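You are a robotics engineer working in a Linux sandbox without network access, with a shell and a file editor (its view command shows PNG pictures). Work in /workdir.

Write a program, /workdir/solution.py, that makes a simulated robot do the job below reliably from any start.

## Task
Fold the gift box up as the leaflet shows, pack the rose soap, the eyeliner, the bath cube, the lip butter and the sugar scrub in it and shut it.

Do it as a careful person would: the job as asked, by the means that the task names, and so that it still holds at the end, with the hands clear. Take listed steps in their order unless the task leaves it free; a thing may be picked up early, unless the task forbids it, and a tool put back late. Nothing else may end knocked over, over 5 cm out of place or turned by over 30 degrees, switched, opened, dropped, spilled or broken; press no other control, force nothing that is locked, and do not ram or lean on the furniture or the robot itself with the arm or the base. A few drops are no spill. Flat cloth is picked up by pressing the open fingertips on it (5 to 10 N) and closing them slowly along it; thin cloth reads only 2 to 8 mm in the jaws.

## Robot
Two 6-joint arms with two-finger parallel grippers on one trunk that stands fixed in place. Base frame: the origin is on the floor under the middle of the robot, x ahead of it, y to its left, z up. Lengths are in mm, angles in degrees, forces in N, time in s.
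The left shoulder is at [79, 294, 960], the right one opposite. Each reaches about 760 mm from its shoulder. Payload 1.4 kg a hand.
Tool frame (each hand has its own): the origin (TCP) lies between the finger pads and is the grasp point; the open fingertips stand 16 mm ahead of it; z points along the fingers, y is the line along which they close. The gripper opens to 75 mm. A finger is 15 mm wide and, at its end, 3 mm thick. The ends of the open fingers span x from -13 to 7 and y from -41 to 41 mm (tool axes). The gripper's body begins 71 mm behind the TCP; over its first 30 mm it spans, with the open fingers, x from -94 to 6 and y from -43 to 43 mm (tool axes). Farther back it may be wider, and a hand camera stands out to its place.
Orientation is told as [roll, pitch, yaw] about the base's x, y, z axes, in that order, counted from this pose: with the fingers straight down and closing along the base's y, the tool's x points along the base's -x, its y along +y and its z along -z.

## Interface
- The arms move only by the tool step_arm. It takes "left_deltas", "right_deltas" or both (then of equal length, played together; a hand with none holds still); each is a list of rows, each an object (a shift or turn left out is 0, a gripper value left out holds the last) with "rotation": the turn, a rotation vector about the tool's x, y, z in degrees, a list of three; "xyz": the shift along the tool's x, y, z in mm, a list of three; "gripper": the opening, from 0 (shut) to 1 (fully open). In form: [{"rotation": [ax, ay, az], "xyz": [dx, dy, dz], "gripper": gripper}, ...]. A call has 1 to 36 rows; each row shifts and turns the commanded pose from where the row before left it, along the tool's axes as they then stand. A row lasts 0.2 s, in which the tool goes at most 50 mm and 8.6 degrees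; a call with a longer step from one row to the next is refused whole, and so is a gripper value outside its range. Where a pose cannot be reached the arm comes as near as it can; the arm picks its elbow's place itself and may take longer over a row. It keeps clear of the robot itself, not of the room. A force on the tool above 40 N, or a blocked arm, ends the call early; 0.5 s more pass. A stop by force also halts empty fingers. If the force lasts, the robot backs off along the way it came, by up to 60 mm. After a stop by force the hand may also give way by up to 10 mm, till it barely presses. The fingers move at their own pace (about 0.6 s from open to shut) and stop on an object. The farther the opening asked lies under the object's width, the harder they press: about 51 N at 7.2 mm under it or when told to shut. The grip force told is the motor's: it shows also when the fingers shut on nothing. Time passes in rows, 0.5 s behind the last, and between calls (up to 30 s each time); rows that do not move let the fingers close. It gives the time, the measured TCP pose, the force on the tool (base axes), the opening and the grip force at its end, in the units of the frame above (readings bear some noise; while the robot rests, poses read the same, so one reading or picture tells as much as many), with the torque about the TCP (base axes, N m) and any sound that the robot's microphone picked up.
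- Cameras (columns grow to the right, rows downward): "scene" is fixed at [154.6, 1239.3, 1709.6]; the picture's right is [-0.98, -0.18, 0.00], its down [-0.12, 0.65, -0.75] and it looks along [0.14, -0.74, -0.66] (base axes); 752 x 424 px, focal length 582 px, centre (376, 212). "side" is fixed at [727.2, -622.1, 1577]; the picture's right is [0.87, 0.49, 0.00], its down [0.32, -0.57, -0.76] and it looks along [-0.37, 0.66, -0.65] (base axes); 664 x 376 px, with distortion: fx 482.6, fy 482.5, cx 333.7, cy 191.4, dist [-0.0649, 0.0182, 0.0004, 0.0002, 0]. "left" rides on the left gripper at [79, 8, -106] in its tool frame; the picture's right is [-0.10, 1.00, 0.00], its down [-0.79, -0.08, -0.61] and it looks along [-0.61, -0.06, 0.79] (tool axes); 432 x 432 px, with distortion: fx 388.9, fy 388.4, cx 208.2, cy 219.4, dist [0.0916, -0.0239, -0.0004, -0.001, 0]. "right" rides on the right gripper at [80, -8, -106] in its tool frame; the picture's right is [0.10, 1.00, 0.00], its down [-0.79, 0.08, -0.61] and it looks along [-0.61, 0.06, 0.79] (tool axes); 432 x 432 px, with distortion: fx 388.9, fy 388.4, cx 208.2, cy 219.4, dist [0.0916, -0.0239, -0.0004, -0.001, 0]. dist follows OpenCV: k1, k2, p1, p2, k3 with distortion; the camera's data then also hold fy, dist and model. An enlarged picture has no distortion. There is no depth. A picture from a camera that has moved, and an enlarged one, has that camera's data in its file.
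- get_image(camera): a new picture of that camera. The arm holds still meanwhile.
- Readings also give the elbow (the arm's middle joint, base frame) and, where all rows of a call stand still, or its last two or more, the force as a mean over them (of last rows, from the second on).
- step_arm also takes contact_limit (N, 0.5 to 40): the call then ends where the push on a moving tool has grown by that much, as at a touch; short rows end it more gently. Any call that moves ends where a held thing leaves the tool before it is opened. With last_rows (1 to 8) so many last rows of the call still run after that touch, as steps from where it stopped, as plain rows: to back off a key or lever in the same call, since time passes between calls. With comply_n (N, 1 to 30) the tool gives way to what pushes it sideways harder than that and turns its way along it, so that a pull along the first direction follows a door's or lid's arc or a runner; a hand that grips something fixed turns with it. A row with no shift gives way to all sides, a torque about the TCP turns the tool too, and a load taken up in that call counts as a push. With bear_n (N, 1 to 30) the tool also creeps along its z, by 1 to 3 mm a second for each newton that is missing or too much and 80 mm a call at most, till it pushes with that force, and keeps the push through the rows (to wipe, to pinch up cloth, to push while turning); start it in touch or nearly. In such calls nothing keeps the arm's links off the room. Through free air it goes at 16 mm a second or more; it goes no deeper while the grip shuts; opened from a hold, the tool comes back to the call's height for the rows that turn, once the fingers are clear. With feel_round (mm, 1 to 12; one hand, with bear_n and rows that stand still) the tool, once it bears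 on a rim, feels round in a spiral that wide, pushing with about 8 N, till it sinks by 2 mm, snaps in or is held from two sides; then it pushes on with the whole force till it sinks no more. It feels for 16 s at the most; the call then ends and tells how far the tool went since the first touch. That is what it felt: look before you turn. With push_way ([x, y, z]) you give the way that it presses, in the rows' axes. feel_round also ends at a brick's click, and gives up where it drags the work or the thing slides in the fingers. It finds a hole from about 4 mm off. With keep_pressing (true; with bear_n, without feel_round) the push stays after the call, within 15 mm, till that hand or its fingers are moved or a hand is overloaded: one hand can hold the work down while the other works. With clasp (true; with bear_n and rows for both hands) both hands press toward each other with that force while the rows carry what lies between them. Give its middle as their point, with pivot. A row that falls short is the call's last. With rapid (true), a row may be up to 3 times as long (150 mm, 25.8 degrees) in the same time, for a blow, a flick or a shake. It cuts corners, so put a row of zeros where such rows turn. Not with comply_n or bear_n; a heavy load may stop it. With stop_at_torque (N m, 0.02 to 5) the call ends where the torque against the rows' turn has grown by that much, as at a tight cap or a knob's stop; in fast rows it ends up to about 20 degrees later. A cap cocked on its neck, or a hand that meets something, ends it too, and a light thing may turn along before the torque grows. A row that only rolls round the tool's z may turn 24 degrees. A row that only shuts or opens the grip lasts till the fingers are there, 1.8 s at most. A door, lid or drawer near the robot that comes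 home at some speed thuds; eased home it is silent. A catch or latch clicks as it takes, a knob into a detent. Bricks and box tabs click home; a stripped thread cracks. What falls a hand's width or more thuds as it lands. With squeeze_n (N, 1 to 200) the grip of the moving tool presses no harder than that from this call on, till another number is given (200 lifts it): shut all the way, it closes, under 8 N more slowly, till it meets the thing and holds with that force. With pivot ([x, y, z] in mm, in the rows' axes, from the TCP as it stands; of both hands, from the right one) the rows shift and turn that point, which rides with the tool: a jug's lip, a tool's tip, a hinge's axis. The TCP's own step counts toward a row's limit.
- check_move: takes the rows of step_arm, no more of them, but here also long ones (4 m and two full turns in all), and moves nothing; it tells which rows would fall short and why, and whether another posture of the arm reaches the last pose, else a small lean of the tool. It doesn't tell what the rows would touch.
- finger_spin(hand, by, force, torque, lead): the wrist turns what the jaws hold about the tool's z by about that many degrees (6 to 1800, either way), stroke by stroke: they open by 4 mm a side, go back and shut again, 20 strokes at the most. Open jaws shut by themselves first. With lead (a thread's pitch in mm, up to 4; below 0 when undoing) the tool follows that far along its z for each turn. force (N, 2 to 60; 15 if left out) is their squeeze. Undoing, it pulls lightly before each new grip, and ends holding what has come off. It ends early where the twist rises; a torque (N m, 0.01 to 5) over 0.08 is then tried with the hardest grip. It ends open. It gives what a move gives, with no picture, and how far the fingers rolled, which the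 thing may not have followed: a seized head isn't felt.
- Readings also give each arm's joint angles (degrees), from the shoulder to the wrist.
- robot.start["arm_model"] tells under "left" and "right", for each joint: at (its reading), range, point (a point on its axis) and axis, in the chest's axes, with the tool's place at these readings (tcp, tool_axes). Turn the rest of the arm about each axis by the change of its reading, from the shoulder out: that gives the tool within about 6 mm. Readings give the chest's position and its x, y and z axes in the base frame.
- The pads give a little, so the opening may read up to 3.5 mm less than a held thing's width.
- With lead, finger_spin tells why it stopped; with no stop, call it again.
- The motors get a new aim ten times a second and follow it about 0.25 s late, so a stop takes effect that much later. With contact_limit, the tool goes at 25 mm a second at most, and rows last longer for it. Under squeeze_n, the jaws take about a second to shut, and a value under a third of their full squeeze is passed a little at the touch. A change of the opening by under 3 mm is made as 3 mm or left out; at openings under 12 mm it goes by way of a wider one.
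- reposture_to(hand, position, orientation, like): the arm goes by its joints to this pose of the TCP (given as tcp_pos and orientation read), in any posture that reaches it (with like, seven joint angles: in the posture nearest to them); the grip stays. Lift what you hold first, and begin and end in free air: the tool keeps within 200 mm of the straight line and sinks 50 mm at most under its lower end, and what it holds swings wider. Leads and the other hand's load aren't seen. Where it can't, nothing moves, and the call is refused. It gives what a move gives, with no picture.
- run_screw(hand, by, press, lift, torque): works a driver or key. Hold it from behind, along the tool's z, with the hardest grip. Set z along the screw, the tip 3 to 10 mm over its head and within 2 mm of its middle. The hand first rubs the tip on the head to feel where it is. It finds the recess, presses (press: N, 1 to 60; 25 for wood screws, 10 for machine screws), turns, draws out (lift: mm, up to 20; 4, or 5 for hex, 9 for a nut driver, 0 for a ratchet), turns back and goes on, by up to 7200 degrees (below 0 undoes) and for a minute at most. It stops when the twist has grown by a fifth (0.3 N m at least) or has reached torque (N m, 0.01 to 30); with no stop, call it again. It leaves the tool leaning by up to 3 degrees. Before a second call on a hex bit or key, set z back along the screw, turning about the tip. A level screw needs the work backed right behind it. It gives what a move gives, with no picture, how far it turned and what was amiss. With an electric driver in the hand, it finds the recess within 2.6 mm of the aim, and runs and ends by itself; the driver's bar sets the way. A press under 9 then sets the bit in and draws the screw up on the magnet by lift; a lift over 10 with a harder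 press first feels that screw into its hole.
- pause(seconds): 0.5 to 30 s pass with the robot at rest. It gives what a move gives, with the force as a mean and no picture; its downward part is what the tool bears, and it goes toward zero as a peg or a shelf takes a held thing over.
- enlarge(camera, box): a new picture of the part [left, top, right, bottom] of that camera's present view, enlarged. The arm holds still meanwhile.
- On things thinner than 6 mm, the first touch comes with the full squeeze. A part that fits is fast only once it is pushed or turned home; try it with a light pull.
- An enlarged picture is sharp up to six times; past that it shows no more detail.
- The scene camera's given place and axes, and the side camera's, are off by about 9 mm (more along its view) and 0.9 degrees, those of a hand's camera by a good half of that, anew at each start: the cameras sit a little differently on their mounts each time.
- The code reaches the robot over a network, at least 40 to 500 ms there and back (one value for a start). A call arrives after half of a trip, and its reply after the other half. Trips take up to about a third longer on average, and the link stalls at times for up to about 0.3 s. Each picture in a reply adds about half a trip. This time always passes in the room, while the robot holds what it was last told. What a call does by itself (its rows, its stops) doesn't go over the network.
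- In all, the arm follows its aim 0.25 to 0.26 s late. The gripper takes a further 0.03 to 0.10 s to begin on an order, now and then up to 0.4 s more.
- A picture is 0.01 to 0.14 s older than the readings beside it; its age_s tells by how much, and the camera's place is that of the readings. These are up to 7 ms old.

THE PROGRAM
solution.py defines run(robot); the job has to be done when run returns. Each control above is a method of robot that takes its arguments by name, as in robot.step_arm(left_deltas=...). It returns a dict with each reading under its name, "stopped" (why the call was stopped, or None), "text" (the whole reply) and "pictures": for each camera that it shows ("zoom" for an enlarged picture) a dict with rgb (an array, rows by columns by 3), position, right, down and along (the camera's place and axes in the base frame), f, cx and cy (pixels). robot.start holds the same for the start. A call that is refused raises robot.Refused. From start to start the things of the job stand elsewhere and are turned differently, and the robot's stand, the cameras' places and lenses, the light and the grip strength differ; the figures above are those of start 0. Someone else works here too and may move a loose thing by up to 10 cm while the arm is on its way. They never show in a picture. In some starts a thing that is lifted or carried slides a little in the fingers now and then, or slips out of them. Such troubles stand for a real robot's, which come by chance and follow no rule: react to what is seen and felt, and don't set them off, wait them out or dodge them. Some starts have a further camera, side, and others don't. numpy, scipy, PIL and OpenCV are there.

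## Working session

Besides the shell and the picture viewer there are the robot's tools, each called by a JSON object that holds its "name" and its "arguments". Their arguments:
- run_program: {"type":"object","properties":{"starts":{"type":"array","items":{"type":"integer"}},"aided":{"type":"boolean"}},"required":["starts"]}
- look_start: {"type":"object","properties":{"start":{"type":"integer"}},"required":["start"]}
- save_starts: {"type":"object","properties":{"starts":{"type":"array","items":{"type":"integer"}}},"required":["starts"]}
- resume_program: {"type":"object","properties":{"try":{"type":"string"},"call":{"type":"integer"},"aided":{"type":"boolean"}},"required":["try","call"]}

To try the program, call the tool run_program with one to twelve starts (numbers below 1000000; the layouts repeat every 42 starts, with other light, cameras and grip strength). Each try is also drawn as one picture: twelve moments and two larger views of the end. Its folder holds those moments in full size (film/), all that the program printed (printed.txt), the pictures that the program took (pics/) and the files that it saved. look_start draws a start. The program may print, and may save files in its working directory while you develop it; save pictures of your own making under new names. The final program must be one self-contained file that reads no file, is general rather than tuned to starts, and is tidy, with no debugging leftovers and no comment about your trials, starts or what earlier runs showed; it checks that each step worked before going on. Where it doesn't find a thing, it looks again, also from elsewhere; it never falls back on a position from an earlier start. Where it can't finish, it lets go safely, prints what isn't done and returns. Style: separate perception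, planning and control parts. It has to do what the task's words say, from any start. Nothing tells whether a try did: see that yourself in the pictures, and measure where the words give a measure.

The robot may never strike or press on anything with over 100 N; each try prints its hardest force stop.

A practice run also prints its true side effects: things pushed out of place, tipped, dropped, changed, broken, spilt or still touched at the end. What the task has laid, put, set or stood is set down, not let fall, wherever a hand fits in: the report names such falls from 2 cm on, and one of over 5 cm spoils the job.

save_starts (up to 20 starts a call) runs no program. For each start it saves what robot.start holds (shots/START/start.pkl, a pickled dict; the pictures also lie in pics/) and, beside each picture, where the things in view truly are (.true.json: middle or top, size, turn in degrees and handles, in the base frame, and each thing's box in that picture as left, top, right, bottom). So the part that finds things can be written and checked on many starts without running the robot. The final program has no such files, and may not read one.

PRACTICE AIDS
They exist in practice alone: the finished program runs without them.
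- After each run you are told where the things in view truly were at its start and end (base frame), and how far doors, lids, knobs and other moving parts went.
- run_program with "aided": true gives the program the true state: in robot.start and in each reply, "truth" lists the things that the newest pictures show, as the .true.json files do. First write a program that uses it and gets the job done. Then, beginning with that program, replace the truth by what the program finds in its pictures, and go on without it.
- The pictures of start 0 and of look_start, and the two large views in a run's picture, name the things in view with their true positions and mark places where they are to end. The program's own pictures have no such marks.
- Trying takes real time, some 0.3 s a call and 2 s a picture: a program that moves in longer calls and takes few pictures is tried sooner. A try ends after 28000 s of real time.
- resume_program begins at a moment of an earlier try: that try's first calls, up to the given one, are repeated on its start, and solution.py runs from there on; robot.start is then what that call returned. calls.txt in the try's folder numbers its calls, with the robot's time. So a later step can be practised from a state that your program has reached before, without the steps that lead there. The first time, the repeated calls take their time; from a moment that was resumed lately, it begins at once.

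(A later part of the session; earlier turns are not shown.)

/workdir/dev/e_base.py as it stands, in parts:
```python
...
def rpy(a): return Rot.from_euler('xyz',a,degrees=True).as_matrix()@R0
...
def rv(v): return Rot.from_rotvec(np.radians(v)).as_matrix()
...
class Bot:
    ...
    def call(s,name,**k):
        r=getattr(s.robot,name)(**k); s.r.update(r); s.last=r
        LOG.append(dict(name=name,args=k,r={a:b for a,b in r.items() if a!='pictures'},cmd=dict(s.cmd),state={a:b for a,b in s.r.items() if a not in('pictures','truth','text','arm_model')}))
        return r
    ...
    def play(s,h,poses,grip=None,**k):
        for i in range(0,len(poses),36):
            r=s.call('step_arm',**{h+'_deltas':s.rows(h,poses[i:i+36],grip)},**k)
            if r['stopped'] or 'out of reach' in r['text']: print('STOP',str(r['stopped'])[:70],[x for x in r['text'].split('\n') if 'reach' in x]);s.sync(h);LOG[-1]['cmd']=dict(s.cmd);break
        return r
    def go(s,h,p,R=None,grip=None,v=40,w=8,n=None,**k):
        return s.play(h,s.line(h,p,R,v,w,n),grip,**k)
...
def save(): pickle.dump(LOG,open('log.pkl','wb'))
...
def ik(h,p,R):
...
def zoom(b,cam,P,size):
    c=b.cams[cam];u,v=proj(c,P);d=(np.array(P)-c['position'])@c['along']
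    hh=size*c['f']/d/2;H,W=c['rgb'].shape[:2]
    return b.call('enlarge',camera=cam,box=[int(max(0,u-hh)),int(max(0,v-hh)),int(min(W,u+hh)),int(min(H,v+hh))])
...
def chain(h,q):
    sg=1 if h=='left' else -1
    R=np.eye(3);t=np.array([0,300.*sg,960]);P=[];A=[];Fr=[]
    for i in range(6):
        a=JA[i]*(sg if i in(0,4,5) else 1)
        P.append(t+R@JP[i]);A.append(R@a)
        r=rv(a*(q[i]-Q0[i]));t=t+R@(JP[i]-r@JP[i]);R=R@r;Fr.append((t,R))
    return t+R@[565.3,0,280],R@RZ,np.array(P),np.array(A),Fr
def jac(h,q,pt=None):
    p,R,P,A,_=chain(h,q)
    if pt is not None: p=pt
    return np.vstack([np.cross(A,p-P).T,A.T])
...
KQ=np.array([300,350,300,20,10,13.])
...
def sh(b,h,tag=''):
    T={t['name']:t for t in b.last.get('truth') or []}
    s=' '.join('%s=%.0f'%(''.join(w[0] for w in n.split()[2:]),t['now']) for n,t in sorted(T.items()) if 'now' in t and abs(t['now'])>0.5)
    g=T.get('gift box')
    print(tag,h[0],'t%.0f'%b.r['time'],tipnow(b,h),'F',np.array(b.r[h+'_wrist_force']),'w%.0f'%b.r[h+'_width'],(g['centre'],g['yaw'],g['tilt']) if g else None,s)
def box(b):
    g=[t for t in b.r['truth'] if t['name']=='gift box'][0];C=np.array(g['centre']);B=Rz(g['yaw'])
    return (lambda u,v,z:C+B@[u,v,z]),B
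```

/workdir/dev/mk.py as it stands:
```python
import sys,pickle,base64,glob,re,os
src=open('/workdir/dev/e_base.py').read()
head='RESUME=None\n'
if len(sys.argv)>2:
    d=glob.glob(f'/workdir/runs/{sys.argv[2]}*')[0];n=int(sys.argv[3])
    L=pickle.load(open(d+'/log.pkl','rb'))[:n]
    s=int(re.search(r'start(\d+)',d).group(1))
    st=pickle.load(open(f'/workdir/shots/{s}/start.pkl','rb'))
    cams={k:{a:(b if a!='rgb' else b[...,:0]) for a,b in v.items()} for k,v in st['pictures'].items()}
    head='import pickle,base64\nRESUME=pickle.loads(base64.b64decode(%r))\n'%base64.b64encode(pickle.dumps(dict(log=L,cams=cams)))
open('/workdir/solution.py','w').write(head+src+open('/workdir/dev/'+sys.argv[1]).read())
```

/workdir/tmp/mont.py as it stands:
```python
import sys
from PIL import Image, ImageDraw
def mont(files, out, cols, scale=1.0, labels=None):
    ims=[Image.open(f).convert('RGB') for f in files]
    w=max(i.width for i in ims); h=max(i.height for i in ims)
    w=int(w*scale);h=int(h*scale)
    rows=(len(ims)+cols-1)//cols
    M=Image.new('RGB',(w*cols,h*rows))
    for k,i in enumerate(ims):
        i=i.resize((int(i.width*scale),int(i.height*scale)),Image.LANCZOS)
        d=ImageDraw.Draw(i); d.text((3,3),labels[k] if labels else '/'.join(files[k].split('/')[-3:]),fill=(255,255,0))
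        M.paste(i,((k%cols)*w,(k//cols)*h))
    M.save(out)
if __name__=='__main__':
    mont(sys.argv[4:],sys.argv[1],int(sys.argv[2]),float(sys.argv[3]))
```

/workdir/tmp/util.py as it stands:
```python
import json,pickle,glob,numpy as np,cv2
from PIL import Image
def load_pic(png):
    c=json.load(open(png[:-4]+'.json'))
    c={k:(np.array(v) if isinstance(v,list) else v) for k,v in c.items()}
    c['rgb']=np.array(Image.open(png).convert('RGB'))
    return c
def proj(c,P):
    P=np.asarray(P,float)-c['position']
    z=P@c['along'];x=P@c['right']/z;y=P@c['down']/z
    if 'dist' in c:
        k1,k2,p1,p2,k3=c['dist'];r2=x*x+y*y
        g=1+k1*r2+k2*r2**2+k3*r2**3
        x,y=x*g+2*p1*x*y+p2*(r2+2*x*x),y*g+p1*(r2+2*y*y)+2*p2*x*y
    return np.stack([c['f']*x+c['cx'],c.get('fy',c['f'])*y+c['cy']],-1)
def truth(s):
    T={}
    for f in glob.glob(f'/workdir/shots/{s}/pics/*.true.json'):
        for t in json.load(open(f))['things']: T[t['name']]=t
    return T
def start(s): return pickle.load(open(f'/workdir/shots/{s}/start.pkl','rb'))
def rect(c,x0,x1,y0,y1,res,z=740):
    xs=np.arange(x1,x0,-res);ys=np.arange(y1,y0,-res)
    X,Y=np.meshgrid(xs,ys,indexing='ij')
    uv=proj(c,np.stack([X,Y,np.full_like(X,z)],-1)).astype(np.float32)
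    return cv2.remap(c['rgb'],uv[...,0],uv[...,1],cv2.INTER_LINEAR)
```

```bash
cd /workdir && ls runs/004_start3/pics runs/010_start9/pics runs/005_start9/pics; python -c "
import sys;sys.path.insert(0,'tmp')
from util import *
T=truth(9)
for k,v in T.items(): print(k,v)
"
```

```text
runs/004_start3/pics:
000_left.json
000_left.png
000_right.json
000_right.png
000_scene.json
000_scene.png
000_side.json
000_side.png
001_zoom.json
001_zoom.png
002_zoom.json
002_zoom.png
003_zoom.json
003_zoom.png
004_zoom.json
004_zoom.png
005_zoom.json
005_zoom.png
006_zoom.json
006_zoom.png

runs/005_start9/pics:
000_left.json
000_left.png
000_right.json
000_right.png
000_scene.json
000_scene.png
000_side.json
000_side.png
003_left.json
003_left.png
005_left.json
005_left.png
008_left.json
008_left.png
010_left.json
010_left.png
012_left.json
012_left.png
014_left.json
014_left.png
017_left.json
017_left.png
019_left.json
019_left.png
020_scene.json
020_scene.png
021_side.json
021_side.png

runs/010_start9/pics:
000_left.json
000_left.png
000_right.json
000_right.png
000_scene.json
000_scene.png
000_side.json
000_side.png
021_left.json
021_left.png
gift box {'name': 'gift box', 'centre': [464.0, 82.0, 741.0], 'size': [163.0, 173.0, 3.0], 'yaw': 0.0, 'tilt': 0, 'foot_top_z': [740.0, 743.0], 'box': [173, 168, 364, 293]}
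rose soap {'name': 'rose soap', 'centre': [637.0, -216.0, 750.0], 'size': [60.0, 40.0, 20.0], 'yaw': -101.0, 'tilt': 0, 'foot_top_z': [740.0, 760.0]}
gift box inside {'name': 'gift box inside', 'top': [464.0, 84.0, 743.0], 'size': [136.0, 136.0], 'yaw': 0.0}
eyeliner {'name': 'eyeliner', 'centre': [442.0, -173.0, 749.0], 'size': [75.0, 20.0, 18.0], 'yaw': -11.0, 'tilt': 0, 'foot_top_z': [740.0, 758.0], 'box': [-3, 201, 35, 263]}
bath cube {'name': 'bath cube', 'centre': [556.0, -219.0, 750.0], 'size': [40.0, 36.0, 20.0], 'yaw': 115.0, 'tilt': 0, 'foot_top_z': [740.0, 760.0]}
lip butter {'name': 'lip butter', 'centre': [333.0, -242.0, 749.0], 'size': [38.0, 38.0, 19.0], 'yaw': 39.0, 'tilt': 0, 'foot_top_z': [740.0, 759.0]}
sugar scrub {'name': 'sugar scrub', 'centre': [480.0, -273.0, 750.0], 'size': [42.0, 42.0, 20.0], 'yaw': 32.0, 'tilt': 0, 'foot_top_z': [740.0, 760.0]}
gift box left side {'name': 'gift box left side', 'centre': [355.0, 82.0, 741.0], 'moves': 'turns', 'axis': [0.0, 1.0, 0.0], 'pivot': [382.0, 82.0, 741.0], 'now': -0.0, 'shut_open': [90.0, 0.0], 'box': [168, 112, 373, 177]}
gift box left front ear {'name': 'gift box left front ear', 'centre': [355.0, -30.0, 741.0], 'handles': [[366.0, -53.0, 741.0]], 'moves': 'turns', 'axis': [-1.0, 0.0, 0.0], 'pivot': [355.0, -1.0, 741.0], 'now': -0.0, 'shut_open': [90.0, 0.0], 'box': [103, 125, 176, 177]}
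gift box left back ear {'name': 'gift box left back ear', 'centre': [356.0, 195.0, 741.0], 'handles': [[367.0, 218.0, 741.0]], 'moves': 'turns', 'axis': [1.0, 0.0, 0.0], 'pivot': [355.0, 166.0, 741.0], 'now': 0.0, 'shut_open': [90.0, 0.0], 'box': [360, 110, 436, 166]}
gift box front wall {'name': 'gift box front wall', 'centre': [463.0, -31.0, 741.0], 'moves': 'turns', 'axis': [-1.0, 0.0, 0.0], 'pivot': [463.0, -5.0, 741.0], 'now': -0.0, 'shut_open': [90.0, 0.0], 'box': [117, 175, 190, 294]}
gift box wall top {'name': 'gift box wall top', 'centre': [463.0, -61.0, 741.0], 'moves': 'turns', 'axis': [-1.0, 0.0, 0.0], 'pivot': [463.0, -58.0, 741.0], 'now': -0.0, 'shut_open': [90.0, 0.0], 'box': [112, 180, 146, 291]}
gift box inner wall {'name': 'gift box inner wall', 'centre': [463.0, -91.0, 741.0], 'handles': [[463.0, -109.0, 741.0]], 'moves': 'turns', 'axis': [-1.0, 0.0, 0.0], 'pivot': [463.0, -64.0, 741.0], 'now': -0.0, 'shut_open': [90.0, 0.0], 'box': [59, 181, 141, 292]}
gift box back wall {'name': 'gift box back wall', 'centre': [464.0, 195.0, 741.0], 'moves': 'turns', 'axis': [1.0, 0.0, 0.0], 'pivot': [464.0, 169.0, 741.0], 'now': -0.0, 'shut_open': [90.0, 0.0], 'box': [358, 164, 429, 233]}
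gift box left lid wing {'name': 'gift box left lid wing', 'centre': [367.0, 307.0, 741.0], 'handles': [[351.0, 320.0, 741.0]], 'moves': 'turns', 'axis': [0.0, 1.0, 0.0], 'pivot': [387.0, 304.0, 741.0], 'now': 0.0, 'shut_open': [90.0, 0.0]}
gift box right side {'name': 'gift box right side', 'centre': [572.0, 82.0, 741.0], 'moves': 'turns', 'axis': [0.0, -1.0, 0.0], 'pivot': [545.0, 82.0, 741.0], 'now': -0.0, 'shut_open': [90.0, 0.0], 'box': [193, 289, 331, 320]}
```

```bash
cd /workdir && cat >> dev/e_base.py <<'EOF'
def ffp(h,pt,R,F,off=(0,0,16),M=(0,0,0)):
    pt=np.array(pt,float);q=ik(h,pt-R@np.array(off,float),R)
    J=jac(h,q,pt);tau=J[:3].T@np.array(F,float)/1000+J[3:].T@np.array(M,float)
    return chain(h,q+np.degrees(tau/KQ))[:2]
EOF
cat > dev/e6.py <<'EOF'
def run(robot):
    b=Bot(robot);h='left'
    W,B=box(b)
    R=B@rpy([0,0,-90])
    sg=np.sign(R[:,1]@B[:,0])
    A=W(-81.5+11,10,2)
    off=np.array([0,sg*38.5,16])
    b.go(h,A-R@off+[0,0,60],R,grip=1)
    b.go(h,A-R@off+[0,0,8],R);sh(b,h)
    R1=rv(B[:,1]*-3)@R
    b.go(h,*ffp(h,A,R1,[0,0,-15],off),n=4);sh(b,h,'press')
    b.call('get_image',camera='left')
    b.go(h,*b.cmd[h],grip=0.6,n=6,squeeze_n=15);sh(b,h,'squeeze')
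    b.call('get_image',camera='left')
    w=b.r['left_width'];A=A-B[:,0]*(75-w)/2;off[1]=sg*(w/2+1)
    a0=-3
    for a in (5,12,20,30,40):
        b.play(h,[ffp(h,A,rv(B[:,1]*x)@R,[0,0,-15],off) for x in np.linspace(a0,a,4)[1:]]);a0=a;sh(b,h,a)
    zoom(b,'scene',W(-100,10,20),250)
    b.go(h,*b.cmd[h],grip=1,n=3,squeeze_n=200);sh(b,h,'open')
    b.go(h,b.cmd[h][0]+[0,0,60]);sh(b,h,'up')
    save()
EOF
python dev/mk.py e6.py
```

```text
(no output)
```

{"name": "run_program", "arguments": {"starts": [9], "aided": true}}

```text
start 9: the program ran to its end; ended at 21 s after 14 calls; force stops 0; side effects: gift is still touched; gift left side is still touched; picture: runs/016_start9/film.png
truly, at the start (base frame, mm): gift box middle [464.0, 82.0, 741.0], turned 0.0 degrees; rose soap middle [637.0, -216.0, 750.0], turned -101.0 degrees; gift box inside top [464.0, 84.0, 743.0], turned 0.0 degrees; eyeliner middle [442.0, -173.0, 749.0], turned -11.0 degrees; bath cube middle [556.0, -219.0, 750.0], turned 115.0 degrees; lip butter middle [333.0, -242.0, 749.0], turned 39.0 degrees; sugar scrub middle [480.0, -273.0, 750.0], turned 32.0 degrees; gift box left side middle [355.0, 82.0, 741.0], turned to -0.0 degrees (shut 90.0, open 0.0); gift box left front ear middle [355.0, -30.0, 741.0], turned to -0.0 degrees (shut 90.0, open 0.0); gift box left back ear middle [356.0, 195.0, 741.0], turned to 0.0 degrees (shut 90.0, open 0.0); gift box front wall middle [463.0, -31.0, 741.0], turned to -0.0 degrees (shut 90.0, open 0.0); gift box wall top middle [463.0, -61.0, 741.0], turned to -0.0 degrees (shut 90.0, open 0.0); gift box inner wall middle [463.0, -91.0, 741.0], turned to -0.0 degrees (shut 90.0, open 0.0); gift box back wall middle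 [464.0, 195.0, 741.0], turned to -0.0 degrees (shut 90.0, open 0.0); gift box left lid wing middle [367.0, 307.0, 741.0], turned to 0.0 degrees (shut 90.0, open 0.0); gift box right side middle [572.0, 82.0, 741.0], turned to -0.0 degrees (shut 90.0, open 0.0)
truly, at the end (base frame, mm): gift box middle [458.0, 81.0, 741.0], turned 0.0 degrees; rose soap middle [637.0, -216.0, 750.0], turned -101.0 degrees; gift box inside top [458.0, 83.0, 743.0], turned 0.0 degrees; eyeliner middle [442.0, -173.0, 749.0], turned -11.0 degrees; bath cube middle [556.0, -219.0, 750.0], turned 115.0 degrees; lip butter middle [333.0, -242.0, 749.0], turned 39.0 degrees; sugar scrub middle [480.0, -273.0, 750.0], turned 32.0 degrees; gift box left side middle [350.0, 82.0, 742.0], turned to 0.0 degrees (shut 90.0, open 0.0); gift box left back ear middle [351.0, 194.0, 742.0], turned to 0.0 degrees (shut 90.0, open 0.0); gift box left front ear middle [350.0, -31.0, 742.0], turned to 0.1 degrees (shut 90.0, open 0.0); gift box back wall middle [459.0, 194.0, 742.0], turned to 0.0 degrees (shut 90.0, open 0.0); gift box front wall middle [458.0, -32.0, 742.0], turned to 0.0 degrees (shut 90.0, open 0.0); gift box wall top middle [458.0, -62.0, 742.0], turned to -0.0 degrees (shut 90.0, open 0.0); gift box inner wall middle [458.0, -91.0, 742.0], turned to -0.0 degrees (shut 90.0, open 0.0); gift box right side middle [566.0, 81.0, 742.0], turned to 0.0 degrees (shut 90.0, open 0.0); gift box left lid wing middle [362.0, 306.0, 742.0], turned to 0.0 degrees (shut 90.0, open 0.0)
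truly, parts that move: gift box left side turns from 90 (shut) to 0 (open) degrees: -0 at the start, -0 to 14.2 on the way, 0 at the end; gift box left front ear turns from 90 (shut) to 0 (open) degrees: -0 at the start, -0 to 0.1 on the way, 0.1 at the end; gift box left back ear turns from 90 (shut) to 0 (open) degrees: 0 at the start, 0 to 0 on the way, 0 at the end; gift box front wall turns from 90 (shut) to 0 (open) degrees: -0 at the start, -0 to -0 on the way, 0 at the end; gift box wall top turns from 90 (shut) to 0 (open) degrees: -0 at the start, -0 to -0 on the way, -0 at the end; gift box inner wall turns from 90 (shut) to 0 (open) degrees: -0 at the start, -0 to -0 on the way, -0 at the end; gift box back wall turns from 90 (shut) to 0 (open) degrees: -0 at the start, -0 to -0 on the way, 0 at the end; gift box left lid wing turns from 90 (shut) to 0 (open) degrees: 0 at the start, 0 to 0 on the way, 0 at the end
 l t4 [354.5  91.5 753.5] F [-0.4 -0.2  1. ] w75 ([464.0, 82.0, 741.0], 0.0, 0) 
press l t5 [345.9  90.4 741.3] F [ 5.3  0.3 21.7] w75 ([464.0, 82.0, 741.0], 0.0, 0) 
squeeze l t12 [348.3  91.5 741.2] F [ 0.2 -0.3 22.2] w50 ([455.0, 81.0, 741.0], -1.0, 0) 
5 l t13 [349.3  91.6 745.7] F [-2.8 -0.7 17. ] w50 ([455.0, 81.0, 741.0], -1.0, 0) ls=7
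12 l t14 [350.1  91.2 749.7] F [-3.   0.4 16.3] w50 ([455.0, 81.0, 741.0], -1.0, 0) ls=14
20 l t16 [352.8  94.2 753.1] F [-1.9 -0.5 15.3] w44 ([455.0, 80.0, 741.0], -1.0, 0) 
30 l t17 [355.3  93.7 757.9] F [-1.9  0.4 14.8] w44 ([455.0, 80.0, 741.0], -1.0, 0) 
STOP None ['left hand out of reach, approached as far as the arm can: row 3 (row 3: joint 4 at its end (1 is at the shoulder); short by 4.0 mm and 3.0 degrees)']
40 l t18 [357.1  94.1 761.1] F [ 1.5 -1.  14.7] w44 ([455.0, 80.0, 741.0], -1.0, 0) 
open l t20 [347.1  94.1 770.5] F [ 0.7 -3.  21.6] w74 ([455.0, 81.0, 741.0], -1.0, 0) 
STOP None ['left hand out of reach, approached as far as the arm can: row 1 (row 1: joint 4 at its end (1 is at the shoulder); short by 11.0 mm and 0.0 degrees)']
up l t21 [350.8  93.5 772. ] F [-0.2 -1.5  6.2] w74 ([458.0, 81.0, 741.0], 0.0, 0)
```

```bash
cd /workdir && ls runs/016_start9/pics runs/016_start9/film && python tmp/mont.py tmp/m.png 3 1 runs/016_start9/pics/00[1-9]_*.png runs/016_start9/pics/01*_*.png; cat runs/016_start9/calls.txt | cut -c1-150
```

```text
runs/016_start9/film:
00_0s.png
01_0s.png
02_5s.png
03_5s.png
04_5s.png
05_12s.png
06_12s.png
07_17s.png
08_17s.png
09_17s.png
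10_21s.png
11_21s.png

runs/016_start9/pics:
000_left.json
000_left.png
000_right.json
000_right.png
000_scene.json
000_scene.png
000_side.json
000_side.png
005_left.json
005_left.png
008_left.json
008_left.png
015_zoom.json
015_zoom.png
1 3.0 s step_arm
2 4.0 s step_arm
3 5.3 s step_arm
4 5.4 s get_image
5 12.0 s step_arm
6 12.0 s get_image
7 13.2 s step_arm
8 14.4 s step_arm
9 16.1 s step_arm
10 17.3 s step_arm
11 18.4 s step_arm
12 18.5 s enlarge
13 19.9 s step_arm
14 20.6 s step_arm
```

View /workdir/tmp/m.png

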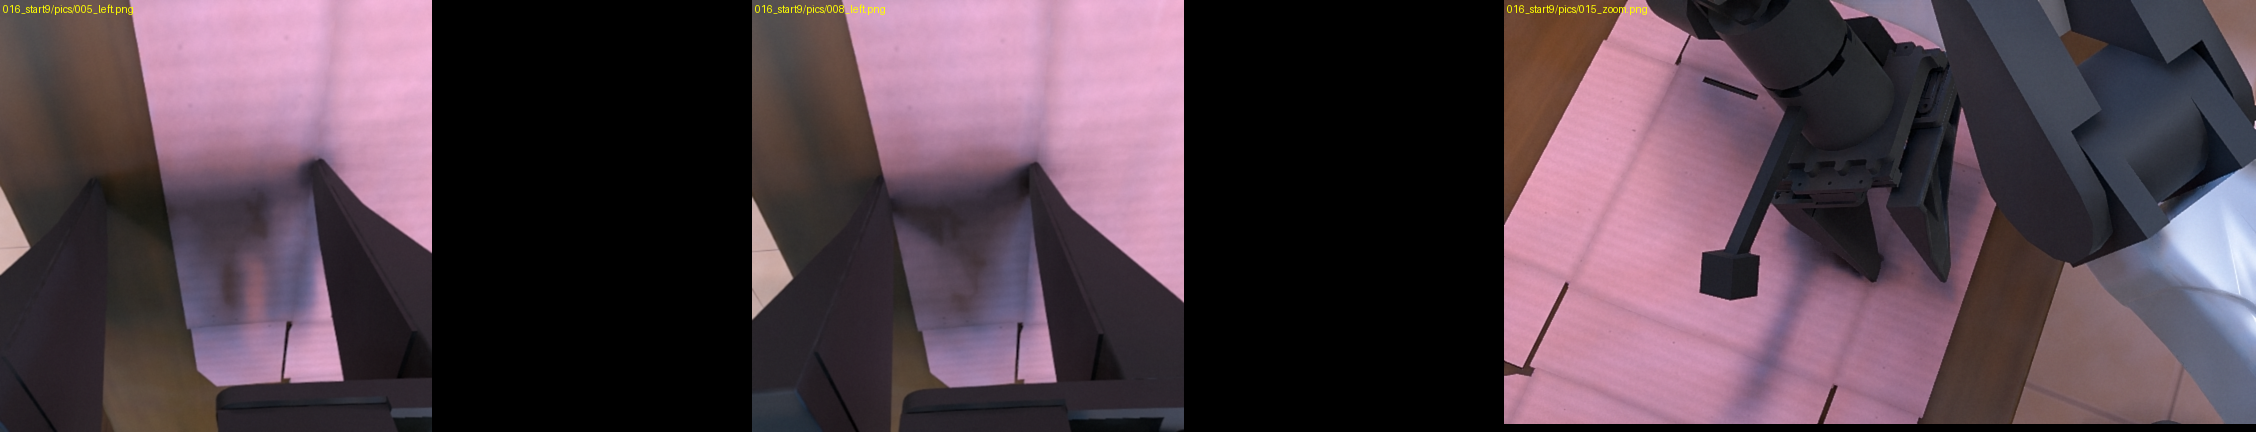

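```bash
cd /workdir
python - <<'EOF'
import sys;sys.path.insert(0,'tmp')
from util import *
ims=[]
for s in range(42):
    st=start(s);T=truth(s);c=st['pictures']['scene']
    c={k:(np.array(v) if isinstance(v,list) else v) for k,v in c.items()}
    im=rect(c,0,900,-600,900,4.5)
    g=T['gift box']
    def px(x,y): return (int((900-y)/4.5),int((900-x)/4.5))
    for n,t in T.items():
        if 'gift' not in n and 'centre' in t: cv2.circle(im,px(*t['centre'][:2]),6,(0,255,0),1)
    for y in(300,-300): cv2.circle(im,px(60,y),int(540/4.5),(255,255,0),1)
    cv2.putText(im,'%d: %d,%d,%d'%(s,*g['centre'][:2],g['yaw']),(2,12),0,0.45,(255,255,255),1)
    ims.append(im)
rows=[np.hstack(ims[i:i+6]) for i in range(0,42,6)]
Image.fromarray(np.vstack(rows)).save('tmp/m.png')
EOF
```

```text
(no output)
```

View /workdir/tmp/m.png

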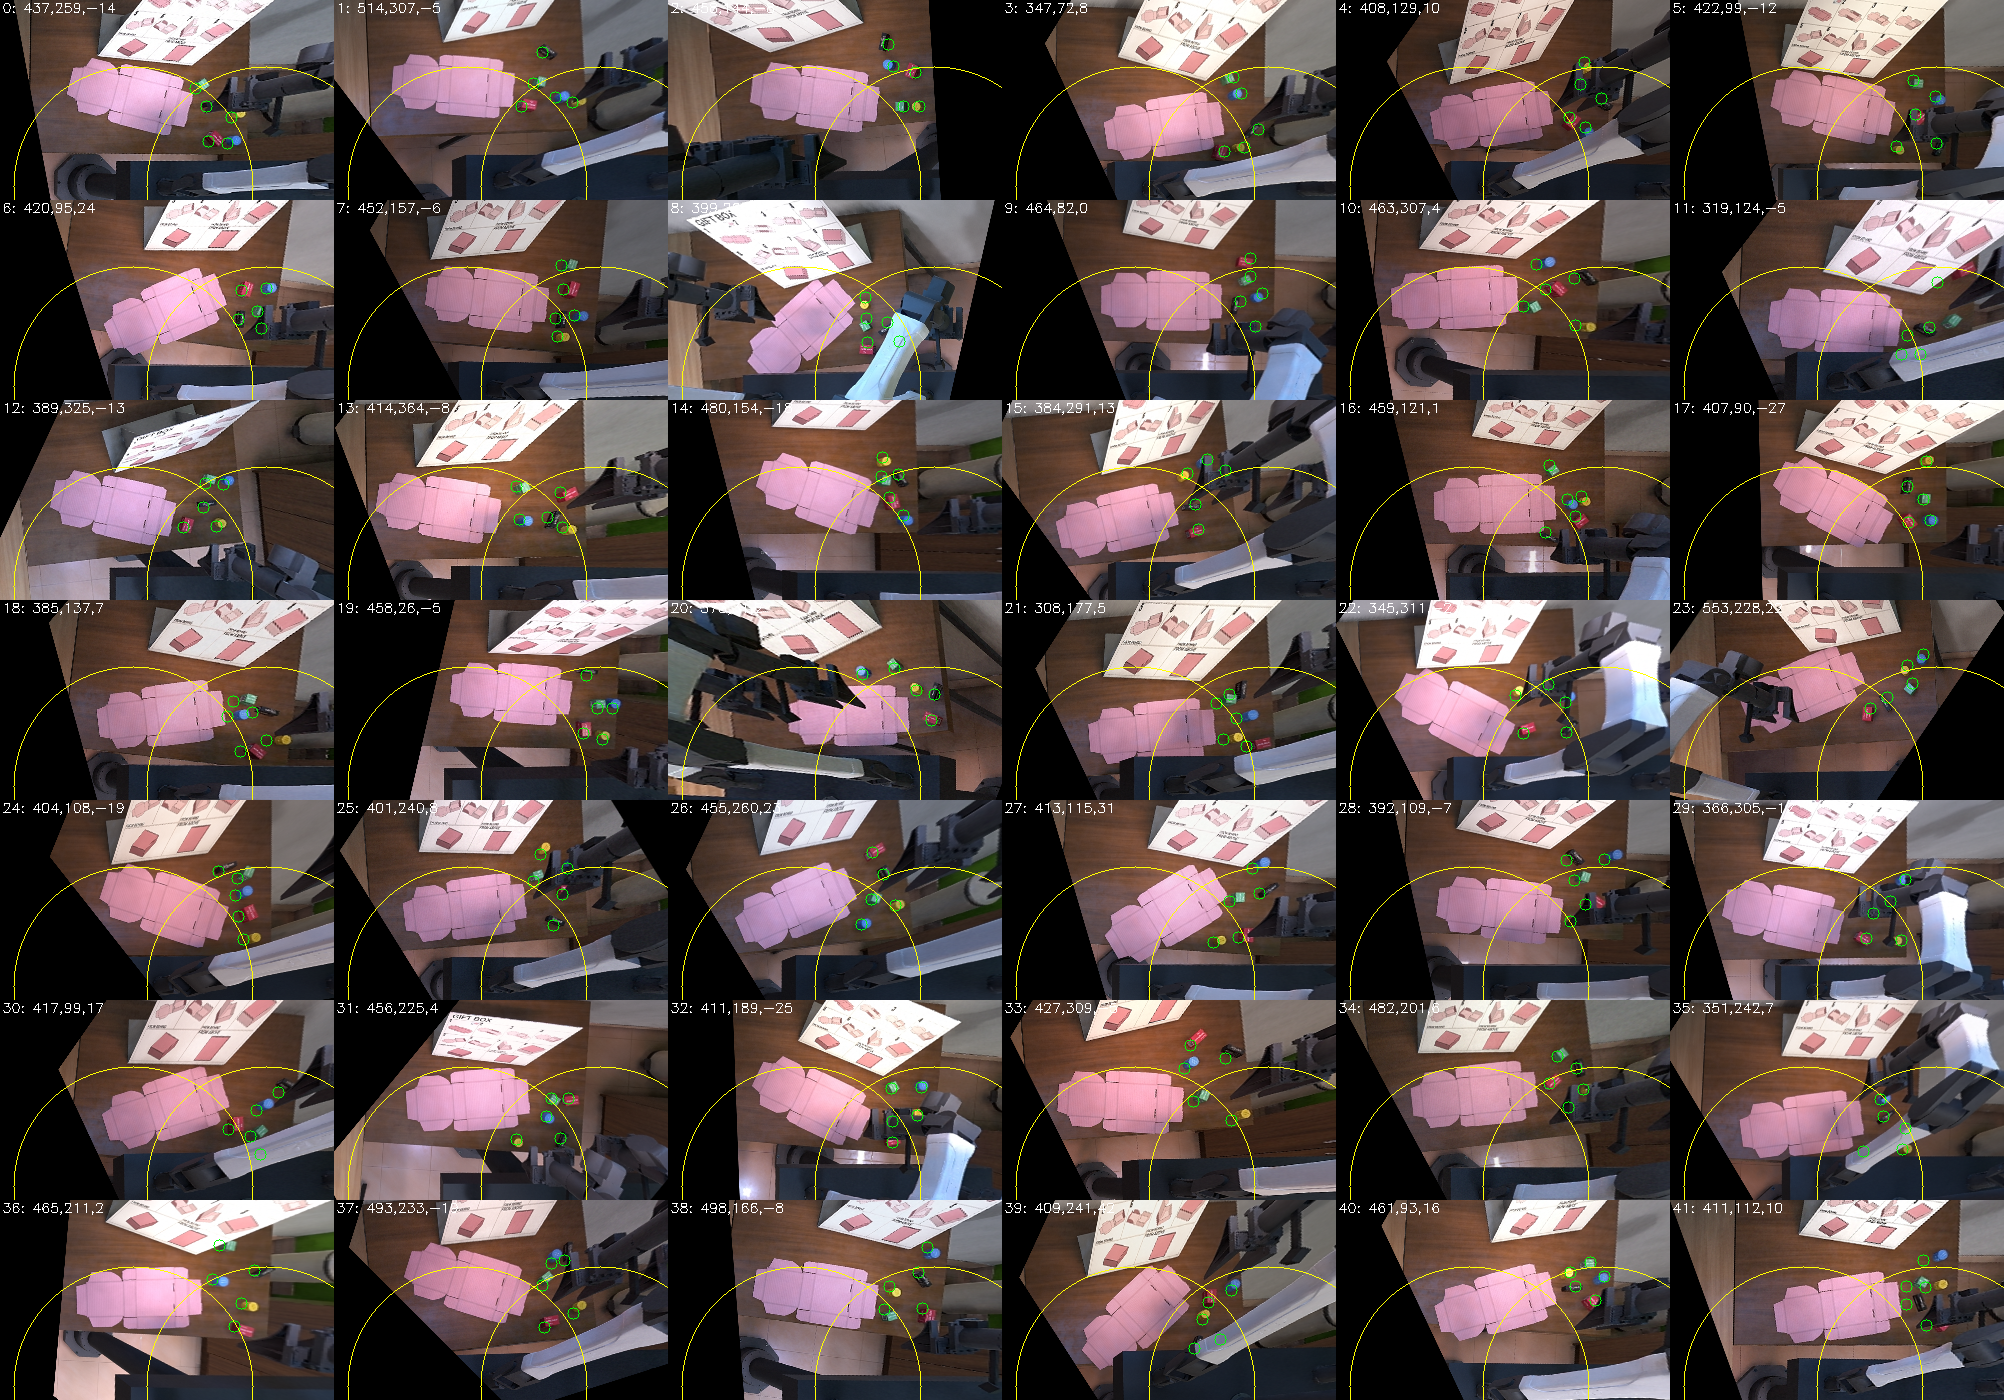

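```bash
cd /workdir && cat > dev/e6.py <<'EOF'
def pry(b,h,angs,d=14,side=1,sq=20,v=20):
    W,B=box(b)
    R=B@rpy([0,0,-90])
    n=B[:,0]*side
    ax=np.cross(n,[0,0,1.])
    sg=-np.sign(R[:,1]@n)
    A=W(side*(81.5-d),v,2)
    off=np.array([0,sg*38.5,16])
    R1=rv(ax*-3)@R
    b.go(h,A-R1@off+[0,0,50],R1,grip=1)
    b.go(h,A-R1@off+[0,0,8],R1)
    b.go(h,A-R1@off+[0,0,-3],R1,n=3);sh(b,h,'touch')
    b.go(h,*ffp(h,A,R1,[0,0,-15],off),n=3);sh(b,h,'press')
    b.go(h,*b.cmd[h],grip=0.3,n=1,squeeze_n=sq);sh(b,h,'squeeze')
    w=b.r['left_width'];A=A+n*(75-w)/2;off[1]=sg*(w/2+1)
    a0=-3
    for a in angs:
        b.play(h,[ffp(h,A,rv(ax*x)@R,[0,0,-15],off) for x in np.linspace(a0,a,int(abs(a-a0)/6)+2)[1:]]);a0=a;sh(b,h,a)
    b.go(h,b.cmd[h][0]+[0,0,6],grip=1,n=3,squeeze_n=200);sh(b,h,'open')
    b.go(h,b.cmd[h][0]+[0,0,60]+n*20);sh(b,h,'up')
def run(robot):
    b=Bot(robot);h='left'
    b.go('right',[200,-450,1000],rpy([0,0,0]))
    pry(b,h,(10,20,30))
    pry(b,h,(20,35,45,55))
    zoom(b,'scene',box(b)[0](100,10,20),250)
    save()
EOF
python dev/mk.py e6.py
```

```text
(no output)
```

{"name": "run_program", "arguments": {"starts": [18], "aided": true}}

```text
start 18: the program ran to its end; ended at 39 s after 23 calls; force stops 0; side effects: none; picture: runs/017_start18/film.png
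truly, at the start (base frame, mm): gift box middle [385.0, 137.0, 741.0], turned 7.0 degrees; rose soap middle [220.0, -183.0, 750.0], turned 49.0 degrees; gift box inside top [385.0, 138.0, 743.0], turned 7.0 degrees; eyeliner middle [393.0, -234.0, 749.0], turned 74.0 degrees; bath cube middle [443.0, -151.0, 750.0], turned 73.0 degrees; lip butter middle [270.0, -301.0, 749.0], turned -22.0 degrees; sugar scrub middle [377.0, -125.0, 750.0], turned -86.0 degrees; gift box left front ear middle [292.0, 11.0, 741.0], turned to -0.0 degrees (shut 90.0, open 0.0); gift box left side middle [278.0, 123.0, 741.0], turned to -0.0 degrees (shut 90.0, open 0.0); gift box front wall middle [399.0, 24.0, 741.0], turned to -0.0 degrees (shut 90.0, open 0.0); gift box wall top middle [403.0, -5.0, 741.0], turned to -0.0 degrees (shut 90.0, open 0.0); gift box inner wall middle [407.0, -35.0, 741.0], turned to -0.0 degrees (shut 90.0, open 0.0); gift box left back ear middle [264.0, 235.0, 741.0], turned to 0.0 degrees (shut 90.0, open 0.0); gift box right front ear middle [506.0, 39.0, 741.0], turned to -0.0 degrees (shut 90.0, open 0.0); gift box back wall middle [371.0, 249.0, 741.0], turned to -0.0 degrees (shut 90.0, open 0.0); gift box right side middle [492.0, 150.0, 741.0], turned to -0.0 degrees (shut 90.0, open 0.0)
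truly, at the end (base frame, mm): gift box middle [364.0, 130.0, 742.0], turned 6.0 degrees; rose soap middle [220.0, -183.0, 750.0], turned 49.0 degrees; gift box inside top [364.0, 131.0, 743.0], turned 6.0 degrees; eyeliner middle [393.0, -234.0, 749.0], turned 74.0 degrees; bath cube middle [443.0, -151.0, 750.0], turned 73.0 degrees; lip butter middle [270.0, -301.0, 749.0], turned -22.0 degrees; sugar scrub middle [377.0, -125.0, 750.0], turned -86.0 degrees; gift box right side middle [466.0, 140.0, 757.0], turned to 35.3 degrees (shut 90.0, open 0.0); gift box right back ear middle [455.0, 252.0, 757.0], turned to 0.0 degrees (shut 90.0, open 0.0); gift box back wall middle [353.0, 243.0, 742.0], turned to -0.0 degrees (shut 90.0, open 0.0); gift box right front ear middle [477.0, 28.0, 757.0], turned to 0.0 degrees (shut 90.0, open 0.0); gift box front wall middle [375.0, 17.0, 742.0], turned to 0.0 degrees (shut 90.0, open 0.0); gift box wall top middle [378.0, -13.0, 742.0], turned to -0.0 degrees (shut 90.0, open 0.0); gift box left side middle [256.0, 119.0, 742.0], turned to 0.0 degrees (shut 90.0, open 0.0); gift box right lid wing middle [439.0, 363.0, 742.0], turned to 0.0 degrees (shut 90.0, open 0.0); gift box inner wall middle [381.0, -42.0, 742.0], turned to 0.0 degrees (shut 90.0, open 0.0)
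truly, parts that move: gift box left front ear turns from 90 (shut) to 0 (open) degrees: -0 at the start, -0 to -0 on the way, -0 at the end; gift box left side turns from 90 (shut) to 0 (open) degrees: -0 at the start, -0 to -0 on the way, 0 at the end; gift box front wall turns from 90 (shut) to 0 (open) degrees: -0 at the start, -0 to 0.1 on the way, 0 at the end; gift box wall top turns from 90 (shut) to 0 (open) degrees: -0 at the start, -0 to -0 on the way, -0 at the end; gift box inner wall turns from 90 (shut) to 0 (open) degrees: -0 at the start, -0 to -0 on the way, 0 at the end; gift box left back ear turns from 90 (shut) to 0 (open) degrees: 0 at the start, 0 to 0 on the way, 0 at the end; gift box right front ear turns from 90 (shut) to 0 (open) degrees: -0 at the start, -0 to -0 on the way, 0 at the end; gift box back wall turns from 90 (shut) to 0 (open) degrees: -0 at the start, -0 to 0.1 on the way, -0 at the end
touch l t7 [488.6 170.2 741.7] F [ 1.4 -1.8  6.3] w75 ([385.0, 137.0, 741.0], 7.0, 0) 
press l t8 [487.9 169.6 740.7] F [ 2.7 -1.3 14.8] w75 ([385.0, 137.0, 741.0], 7.0, 0) 
squeeze l t14 [491.6 169.4 741.2] F [ 2.7  0.8 16. ] w45 ([381.0, 136.0, 741.0], 7.0, 0) rs=2
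10 l t15 [490.5 169.  747.2] F [ 3.9  0.2 17.4] w45 ([381.0, 136.0, 741.0], 7.0, 0) rs=14
20 l t16 [488.8 168.6 751.7] F [ 1.8  1.4 17.5] w45 ([381.0, 136.0, 741.0], 7.0, 0) rs=24
30 l t17 [486.  168.3 755.7] F [-0.1  1.7 19.3] w45 ([381.0, 136.0, 741.0], 7.0, 0) rs=34
open l t18 [491.4 168.4 761.6] F [3.  2.  9.5] w74 ([380.0, 135.0, 741.0], 7.0, 0) rs=12
up l t19 [480.  166.3 797.3] F [ 0.7 -1.2 -0.9] w75 ([375.0, 134.0, 742.0], 6.0, 0) rs=12
touch l t23 [477.3 165.1 741.6] F [ 1.  -0.1  6. ] w75 ([375.0, 134.0, 741.0], 6.0, 0) rs=12
press l t24 [477.1 164.5 740.3] F [ 1.4 -0.5 13.6] w75 ([375.0, 134.0, 741.0], 6.0, 0) rs=12
squeeze l t30 [481.1 164.1 741.1] F [ 2.4 -1.9 16.4] w48 ([373.0, 133.0, 741.0], 6.0, 0) rs=14
20 l t32 [478.  162.7 750.4] F [ 0.7  0.6 18.8] w48 ([373.0, 133.0, 741.0], 6.0, 0) rs=36
35 l t33 [474.3 161.9 756.5] F [ 1.2  1.7 15.8] w48 ([372.0, 133.0, 741.0], 6.0, 0) rs=51
45 l t35 [470.8 161.7 759.5] F [-0.8  1.4 16.8] w47 ([372.0, 133.0, 741.0], 6.0, 0) rs=61
55 l t36 [468.2 163.4 765.8] F [-9.1  2.8 22.5] w39 ([374.0, 133.0, 741.0], 7.0, 0) rs=75
open l t38 [471.2 161.1 772. ] F [2.7 1.5 9.8] w73 ([371.0, 131.0, 741.0], 7.0, 0) rs=35
up l t38 [464.9 159.8 797.4] F [ 1.4 -0.9 -2.4] w74 ([364.0, 130.0, 742.0], 6.0, 0) rs=35
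```

```bash
cd /workdir
cat > dev/e7.py <<'EOF'
def run(robot):
    b=Bot(robot);h='left';side=1;v=20
    W,B=box(b)
    R=B@rpy([0,0,-90])
    n=B[:,0]*side
    ax=np.cross(n,[0,0,1.])
    sg=-np.sign(R[:,1]@n)
    A=W(side*(81.5-10),v,2)
    off=np.array([0,sg*38.5,16])
    R1=rv(ax*-3)@R
    b.go(h,A-R1@off+[0,0,60],R1,grip=1)
    b.go(h,A-R1@off+[0,0,8],R1)
    b.go(h,A-R1@off+[0,0,-3],R1,n=3);sh(b,h,'touch')
    b.go(h,*b.cmd[h],grip=0,n=1,squeeze_n=15);sh(b,h,'squeeze')
    b.go(h,*b.cmd[h],grip=0,n=4,squeeze_n=200);sh(b,h,'hard')
    a0=-3
    for a in (15,30,45,60):
        W,B=box(b);A=W(side*81,v,3);off[1]=sg*(b.r['left_width']/2+1)
        b.play(h,[ffp(h,A,rv(ax*x)@R,[0,0,-8],off) for x in np.linspace(a0,a,int(abs(a-a0)/6)+2)[1:]]);a0=a;sh(b,h,a)
    zoom(b,'scene',box(b)[0](60,10,20),250)
    b.call('pause',seconds=10);sh(b,h,'held')
    b.go(h,b.cmd[h][0]+[0,0,4],grip=0.3,n=3);sh(b,h,'open')
    b.play(h,[ffp(h,A+[0,0,15],rv(ax*x)@R,[0,0,0]) for x in np.linspace(60,0,12)]);sh(b,h,'back')
    b.go(h,b.cmd[h][0]+[0,0,70],grip=1);sh(b,h,'up')
    save()
EOF
python dev/mk.py e7.py 017 23
```

```text
(no output)
```

{"name": "resume_program", "arguments": {"try": "017_start18", "call": 23, "aided": true}}

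```text
start 18: the program ran to its end; ended at 73 s after 14 calls; force stops 0; side effects: none; picture: runs/018_start18/film.png
truly, at the start (base frame, mm): gift box middle [385.0, 137.0, 741.0], turned 7.0 degrees; rose soap middle [220.0, -183.0, 750.0], turned 49.0 degrees; gift box inside top [385.0, 138.0, 743.0], turned 7.0 degrees; eyeliner middle [393.0, -234.0, 749.0], turned 74.0 degrees; bath cube middle [443.0, -151.0, 750.0], turned 73.0 degrees; lip butter middle [270.0, -301.0, 749.0], turned -22.0 degrees; sugar scrub middle [377.0, -125.0, 750.0], turned -86.0 degrees; gift box left front ear middle [292.0, 11.0, 741.0], turned to -0.0 degrees (shut 90.0, open 0.0); gift box left side middle [278.0, 123.0, 741.0], turned to -0.0 degrees (shut 90.0, open 0.0); gift box front wall middle [399.0, 24.0, 741.0], turned to -0.0 degrees (shut 90.0, open 0.0); gift box wall top middle [403.0, -5.0, 741.0], turned to -0.0 degrees (shut 90.0, open 0.0); gift box inner wall middle [407.0, -35.0, 741.0], turned to -0.0 degrees (shut 90.0, open 0.0); gift box left back ear middle [264.0, 235.0, 741.0], turned to 0.0 degrees (shut 90.0, open 0.0); gift box right front ear middle [506.0, 39.0, 741.0], turned to -0.0 degrees (shut 90.0, open 0.0); gift box back wall middle [371.0, 249.0, 741.0], turned to -0.0 degrees (shut 90.0, open 0.0); gift box right side middle [492.0, 150.0, 741.0], turned to -0.0 degrees (shut 90.0, open 0.0)
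truly, at the end (base frame, mm): gift box middle [333.0, 142.0, 742.0], turned 4.0 degrees; rose soap middle [220.0, -183.0, 750.0], turned 49.0 degrees; gift box inside top [332.0, 144.0, 743.0], turned 4.0 degrees; eyeliner middle [393.0, -234.0, 749.0], turned 74.0 degrees; bath cube middle [443.0, -151.0, 750.0], turned 73.0 degrees; lip butter middle [270.0, -301.0, 749.0], turned -22.0 degrees; sugar scrub middle [377.0, -125.0, 750.0], turned -86.0 degrees; gift box right side middle [418.0, 148.0, 768.0], turned to 82.2 degrees (shut 90.0, open 0.0); gift box right back ear middle [410.0, 260.0, 768.0], turned to -0.1 degrees (shut 90.0, open 0.0); gift box right front ear middle [425.0, 36.0, 768.0], turned to -0.1 degrees (shut 90.0, open 0.0); gift box back wall middle [325.0, 255.0, 742.0], turned to -0.0 degrees (shut 90.0, open 0.0); gift box front wall middle [340.0, 29.0, 742.0], turned to 0.2 degrees (shut 90.0, open 0.0); gift box wall top middle [342.0, 0.0, 742.0], turned to 0.2 degrees (shut 90.0, open 0.0); gift box left side middle [225.0, 135.0, 742.0], turned to 1.2 degrees (shut 90.0, open 0.0); gift box right lid wing middle [415.0, 373.0, 742.0], turned to 0.1 degrees (shut 90.0, open 0.0); gift box inner wall middle [344.0, -30.0, 742.0], turned to 0.1 degrees (shut 90.0, open 0.0)
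truly, parts that move: gift box left front ear turns from 90 (shut) to 0 (open) degrees: -0 at the start, -0 to -0 on the way, -0 at the end; gift box left side turns from 90 (shut) to 0 (open) degrees: -0 at the start, -0 to 1.6 on the way, 1.2 at the end; gift box front wall turns from 90 (shut) to 0 (open) degrees: -0 at the start, -0 to 0.3 on the way, 0.2 at the end; gift box wall top turns from 90 (shut) to 0 (open) degrees: -0 at the start, -0 to 0.2 on the way, 0.2 at the end; gift box inner wall turns from 90 (shut) to 0 (open) degrees: -0 at the start, -0 to 0.1 on the way, 0.1 at the end; gift box left back ear turns from 90 (shut) to 0 (open) degrees: 0 at the start, 0 to 1.1 on the way, 1.1 at the end; gift box right front ear turns from 90 (shut) to 0 (open) degrees: -0 at the start, -8.2 to -0 on the way, -0.1 at the end; gift box back wall turns from 90 (shut) to 0 (open) degrees: -0 at the start, -0 to 1 on the way, -0 at the end
touch l t43 [470.7 161.9 741.8] F [-3.2 -0.3  3.9] w74 ([364.0, 130.0, 741.0], 6.0, 0) rs=35
squeeze l t49 [459.1 163.3 742.8] F [-4.6  2.3  6.2] w2 ([377.0, 129.0, 741.0], 9.0, 0) rs=84
hard l t50 [459.3 163.4 742.7] F [-2.9  0.9  6.1] w2 ([377.0, 129.0, 741.0], 9.0, 0) rs=84
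15 l t52 [450.7 164.1 743.7] F [ 4.8 -3.2 13.2] w3 ([370.0, 133.0, 743.0], 9.0, 1) bw=1 lbe=1 rs=101
30 l t53 [434.6 169.8 743.7] F [ 5.3 -5.4 21.5] w6 ([351.0, 140.0, 742.0], 6.0, 0) lbe=1 ls=2 rs=109
45 l t55 [427.4 169.4 744.3] F [ 0.7 -3.6  9.5] w2 ([347.0, 142.0, 742.0], 6.0, 0) lbe=1 ls=1 rs=131
60 l t56 [425.3 167.2 747.1] F [ -2.3 -10.1  27.1] w9 ([345.0, 141.0, 742.0], 4.0, 0) lbe=1 ls=1 rbe=-7 rfe=-7 rs=138
held l t67 [425.3 167.  746.1] F [-0.2 -5.7 20.4] w9 ([344.0, 142.0, 741.0], 4.0, 0) lbe=1 ls=1 rbe=-8 rfe=-8 rs=139
open l t68 [428.5 166.8 753.6] F [1.  0.3 6.8] w22 ([345.0, 142.0, 741.0], 4.0, 0) lbe=1 ls=1 rs=125
back l t71 [426.  170.8 759.4] F [-3.2  1.9  0.8] w23 ([333.0, 142.0, 742.0], 4.0, 0) ls=1 rs=82
up l t73 [425.6 168.9 828.6] F [ 0.4  0.3 -0.9] w75 ([333.0, 142.0, 742.0], 4.0, 0) ls=1 rs=82
```

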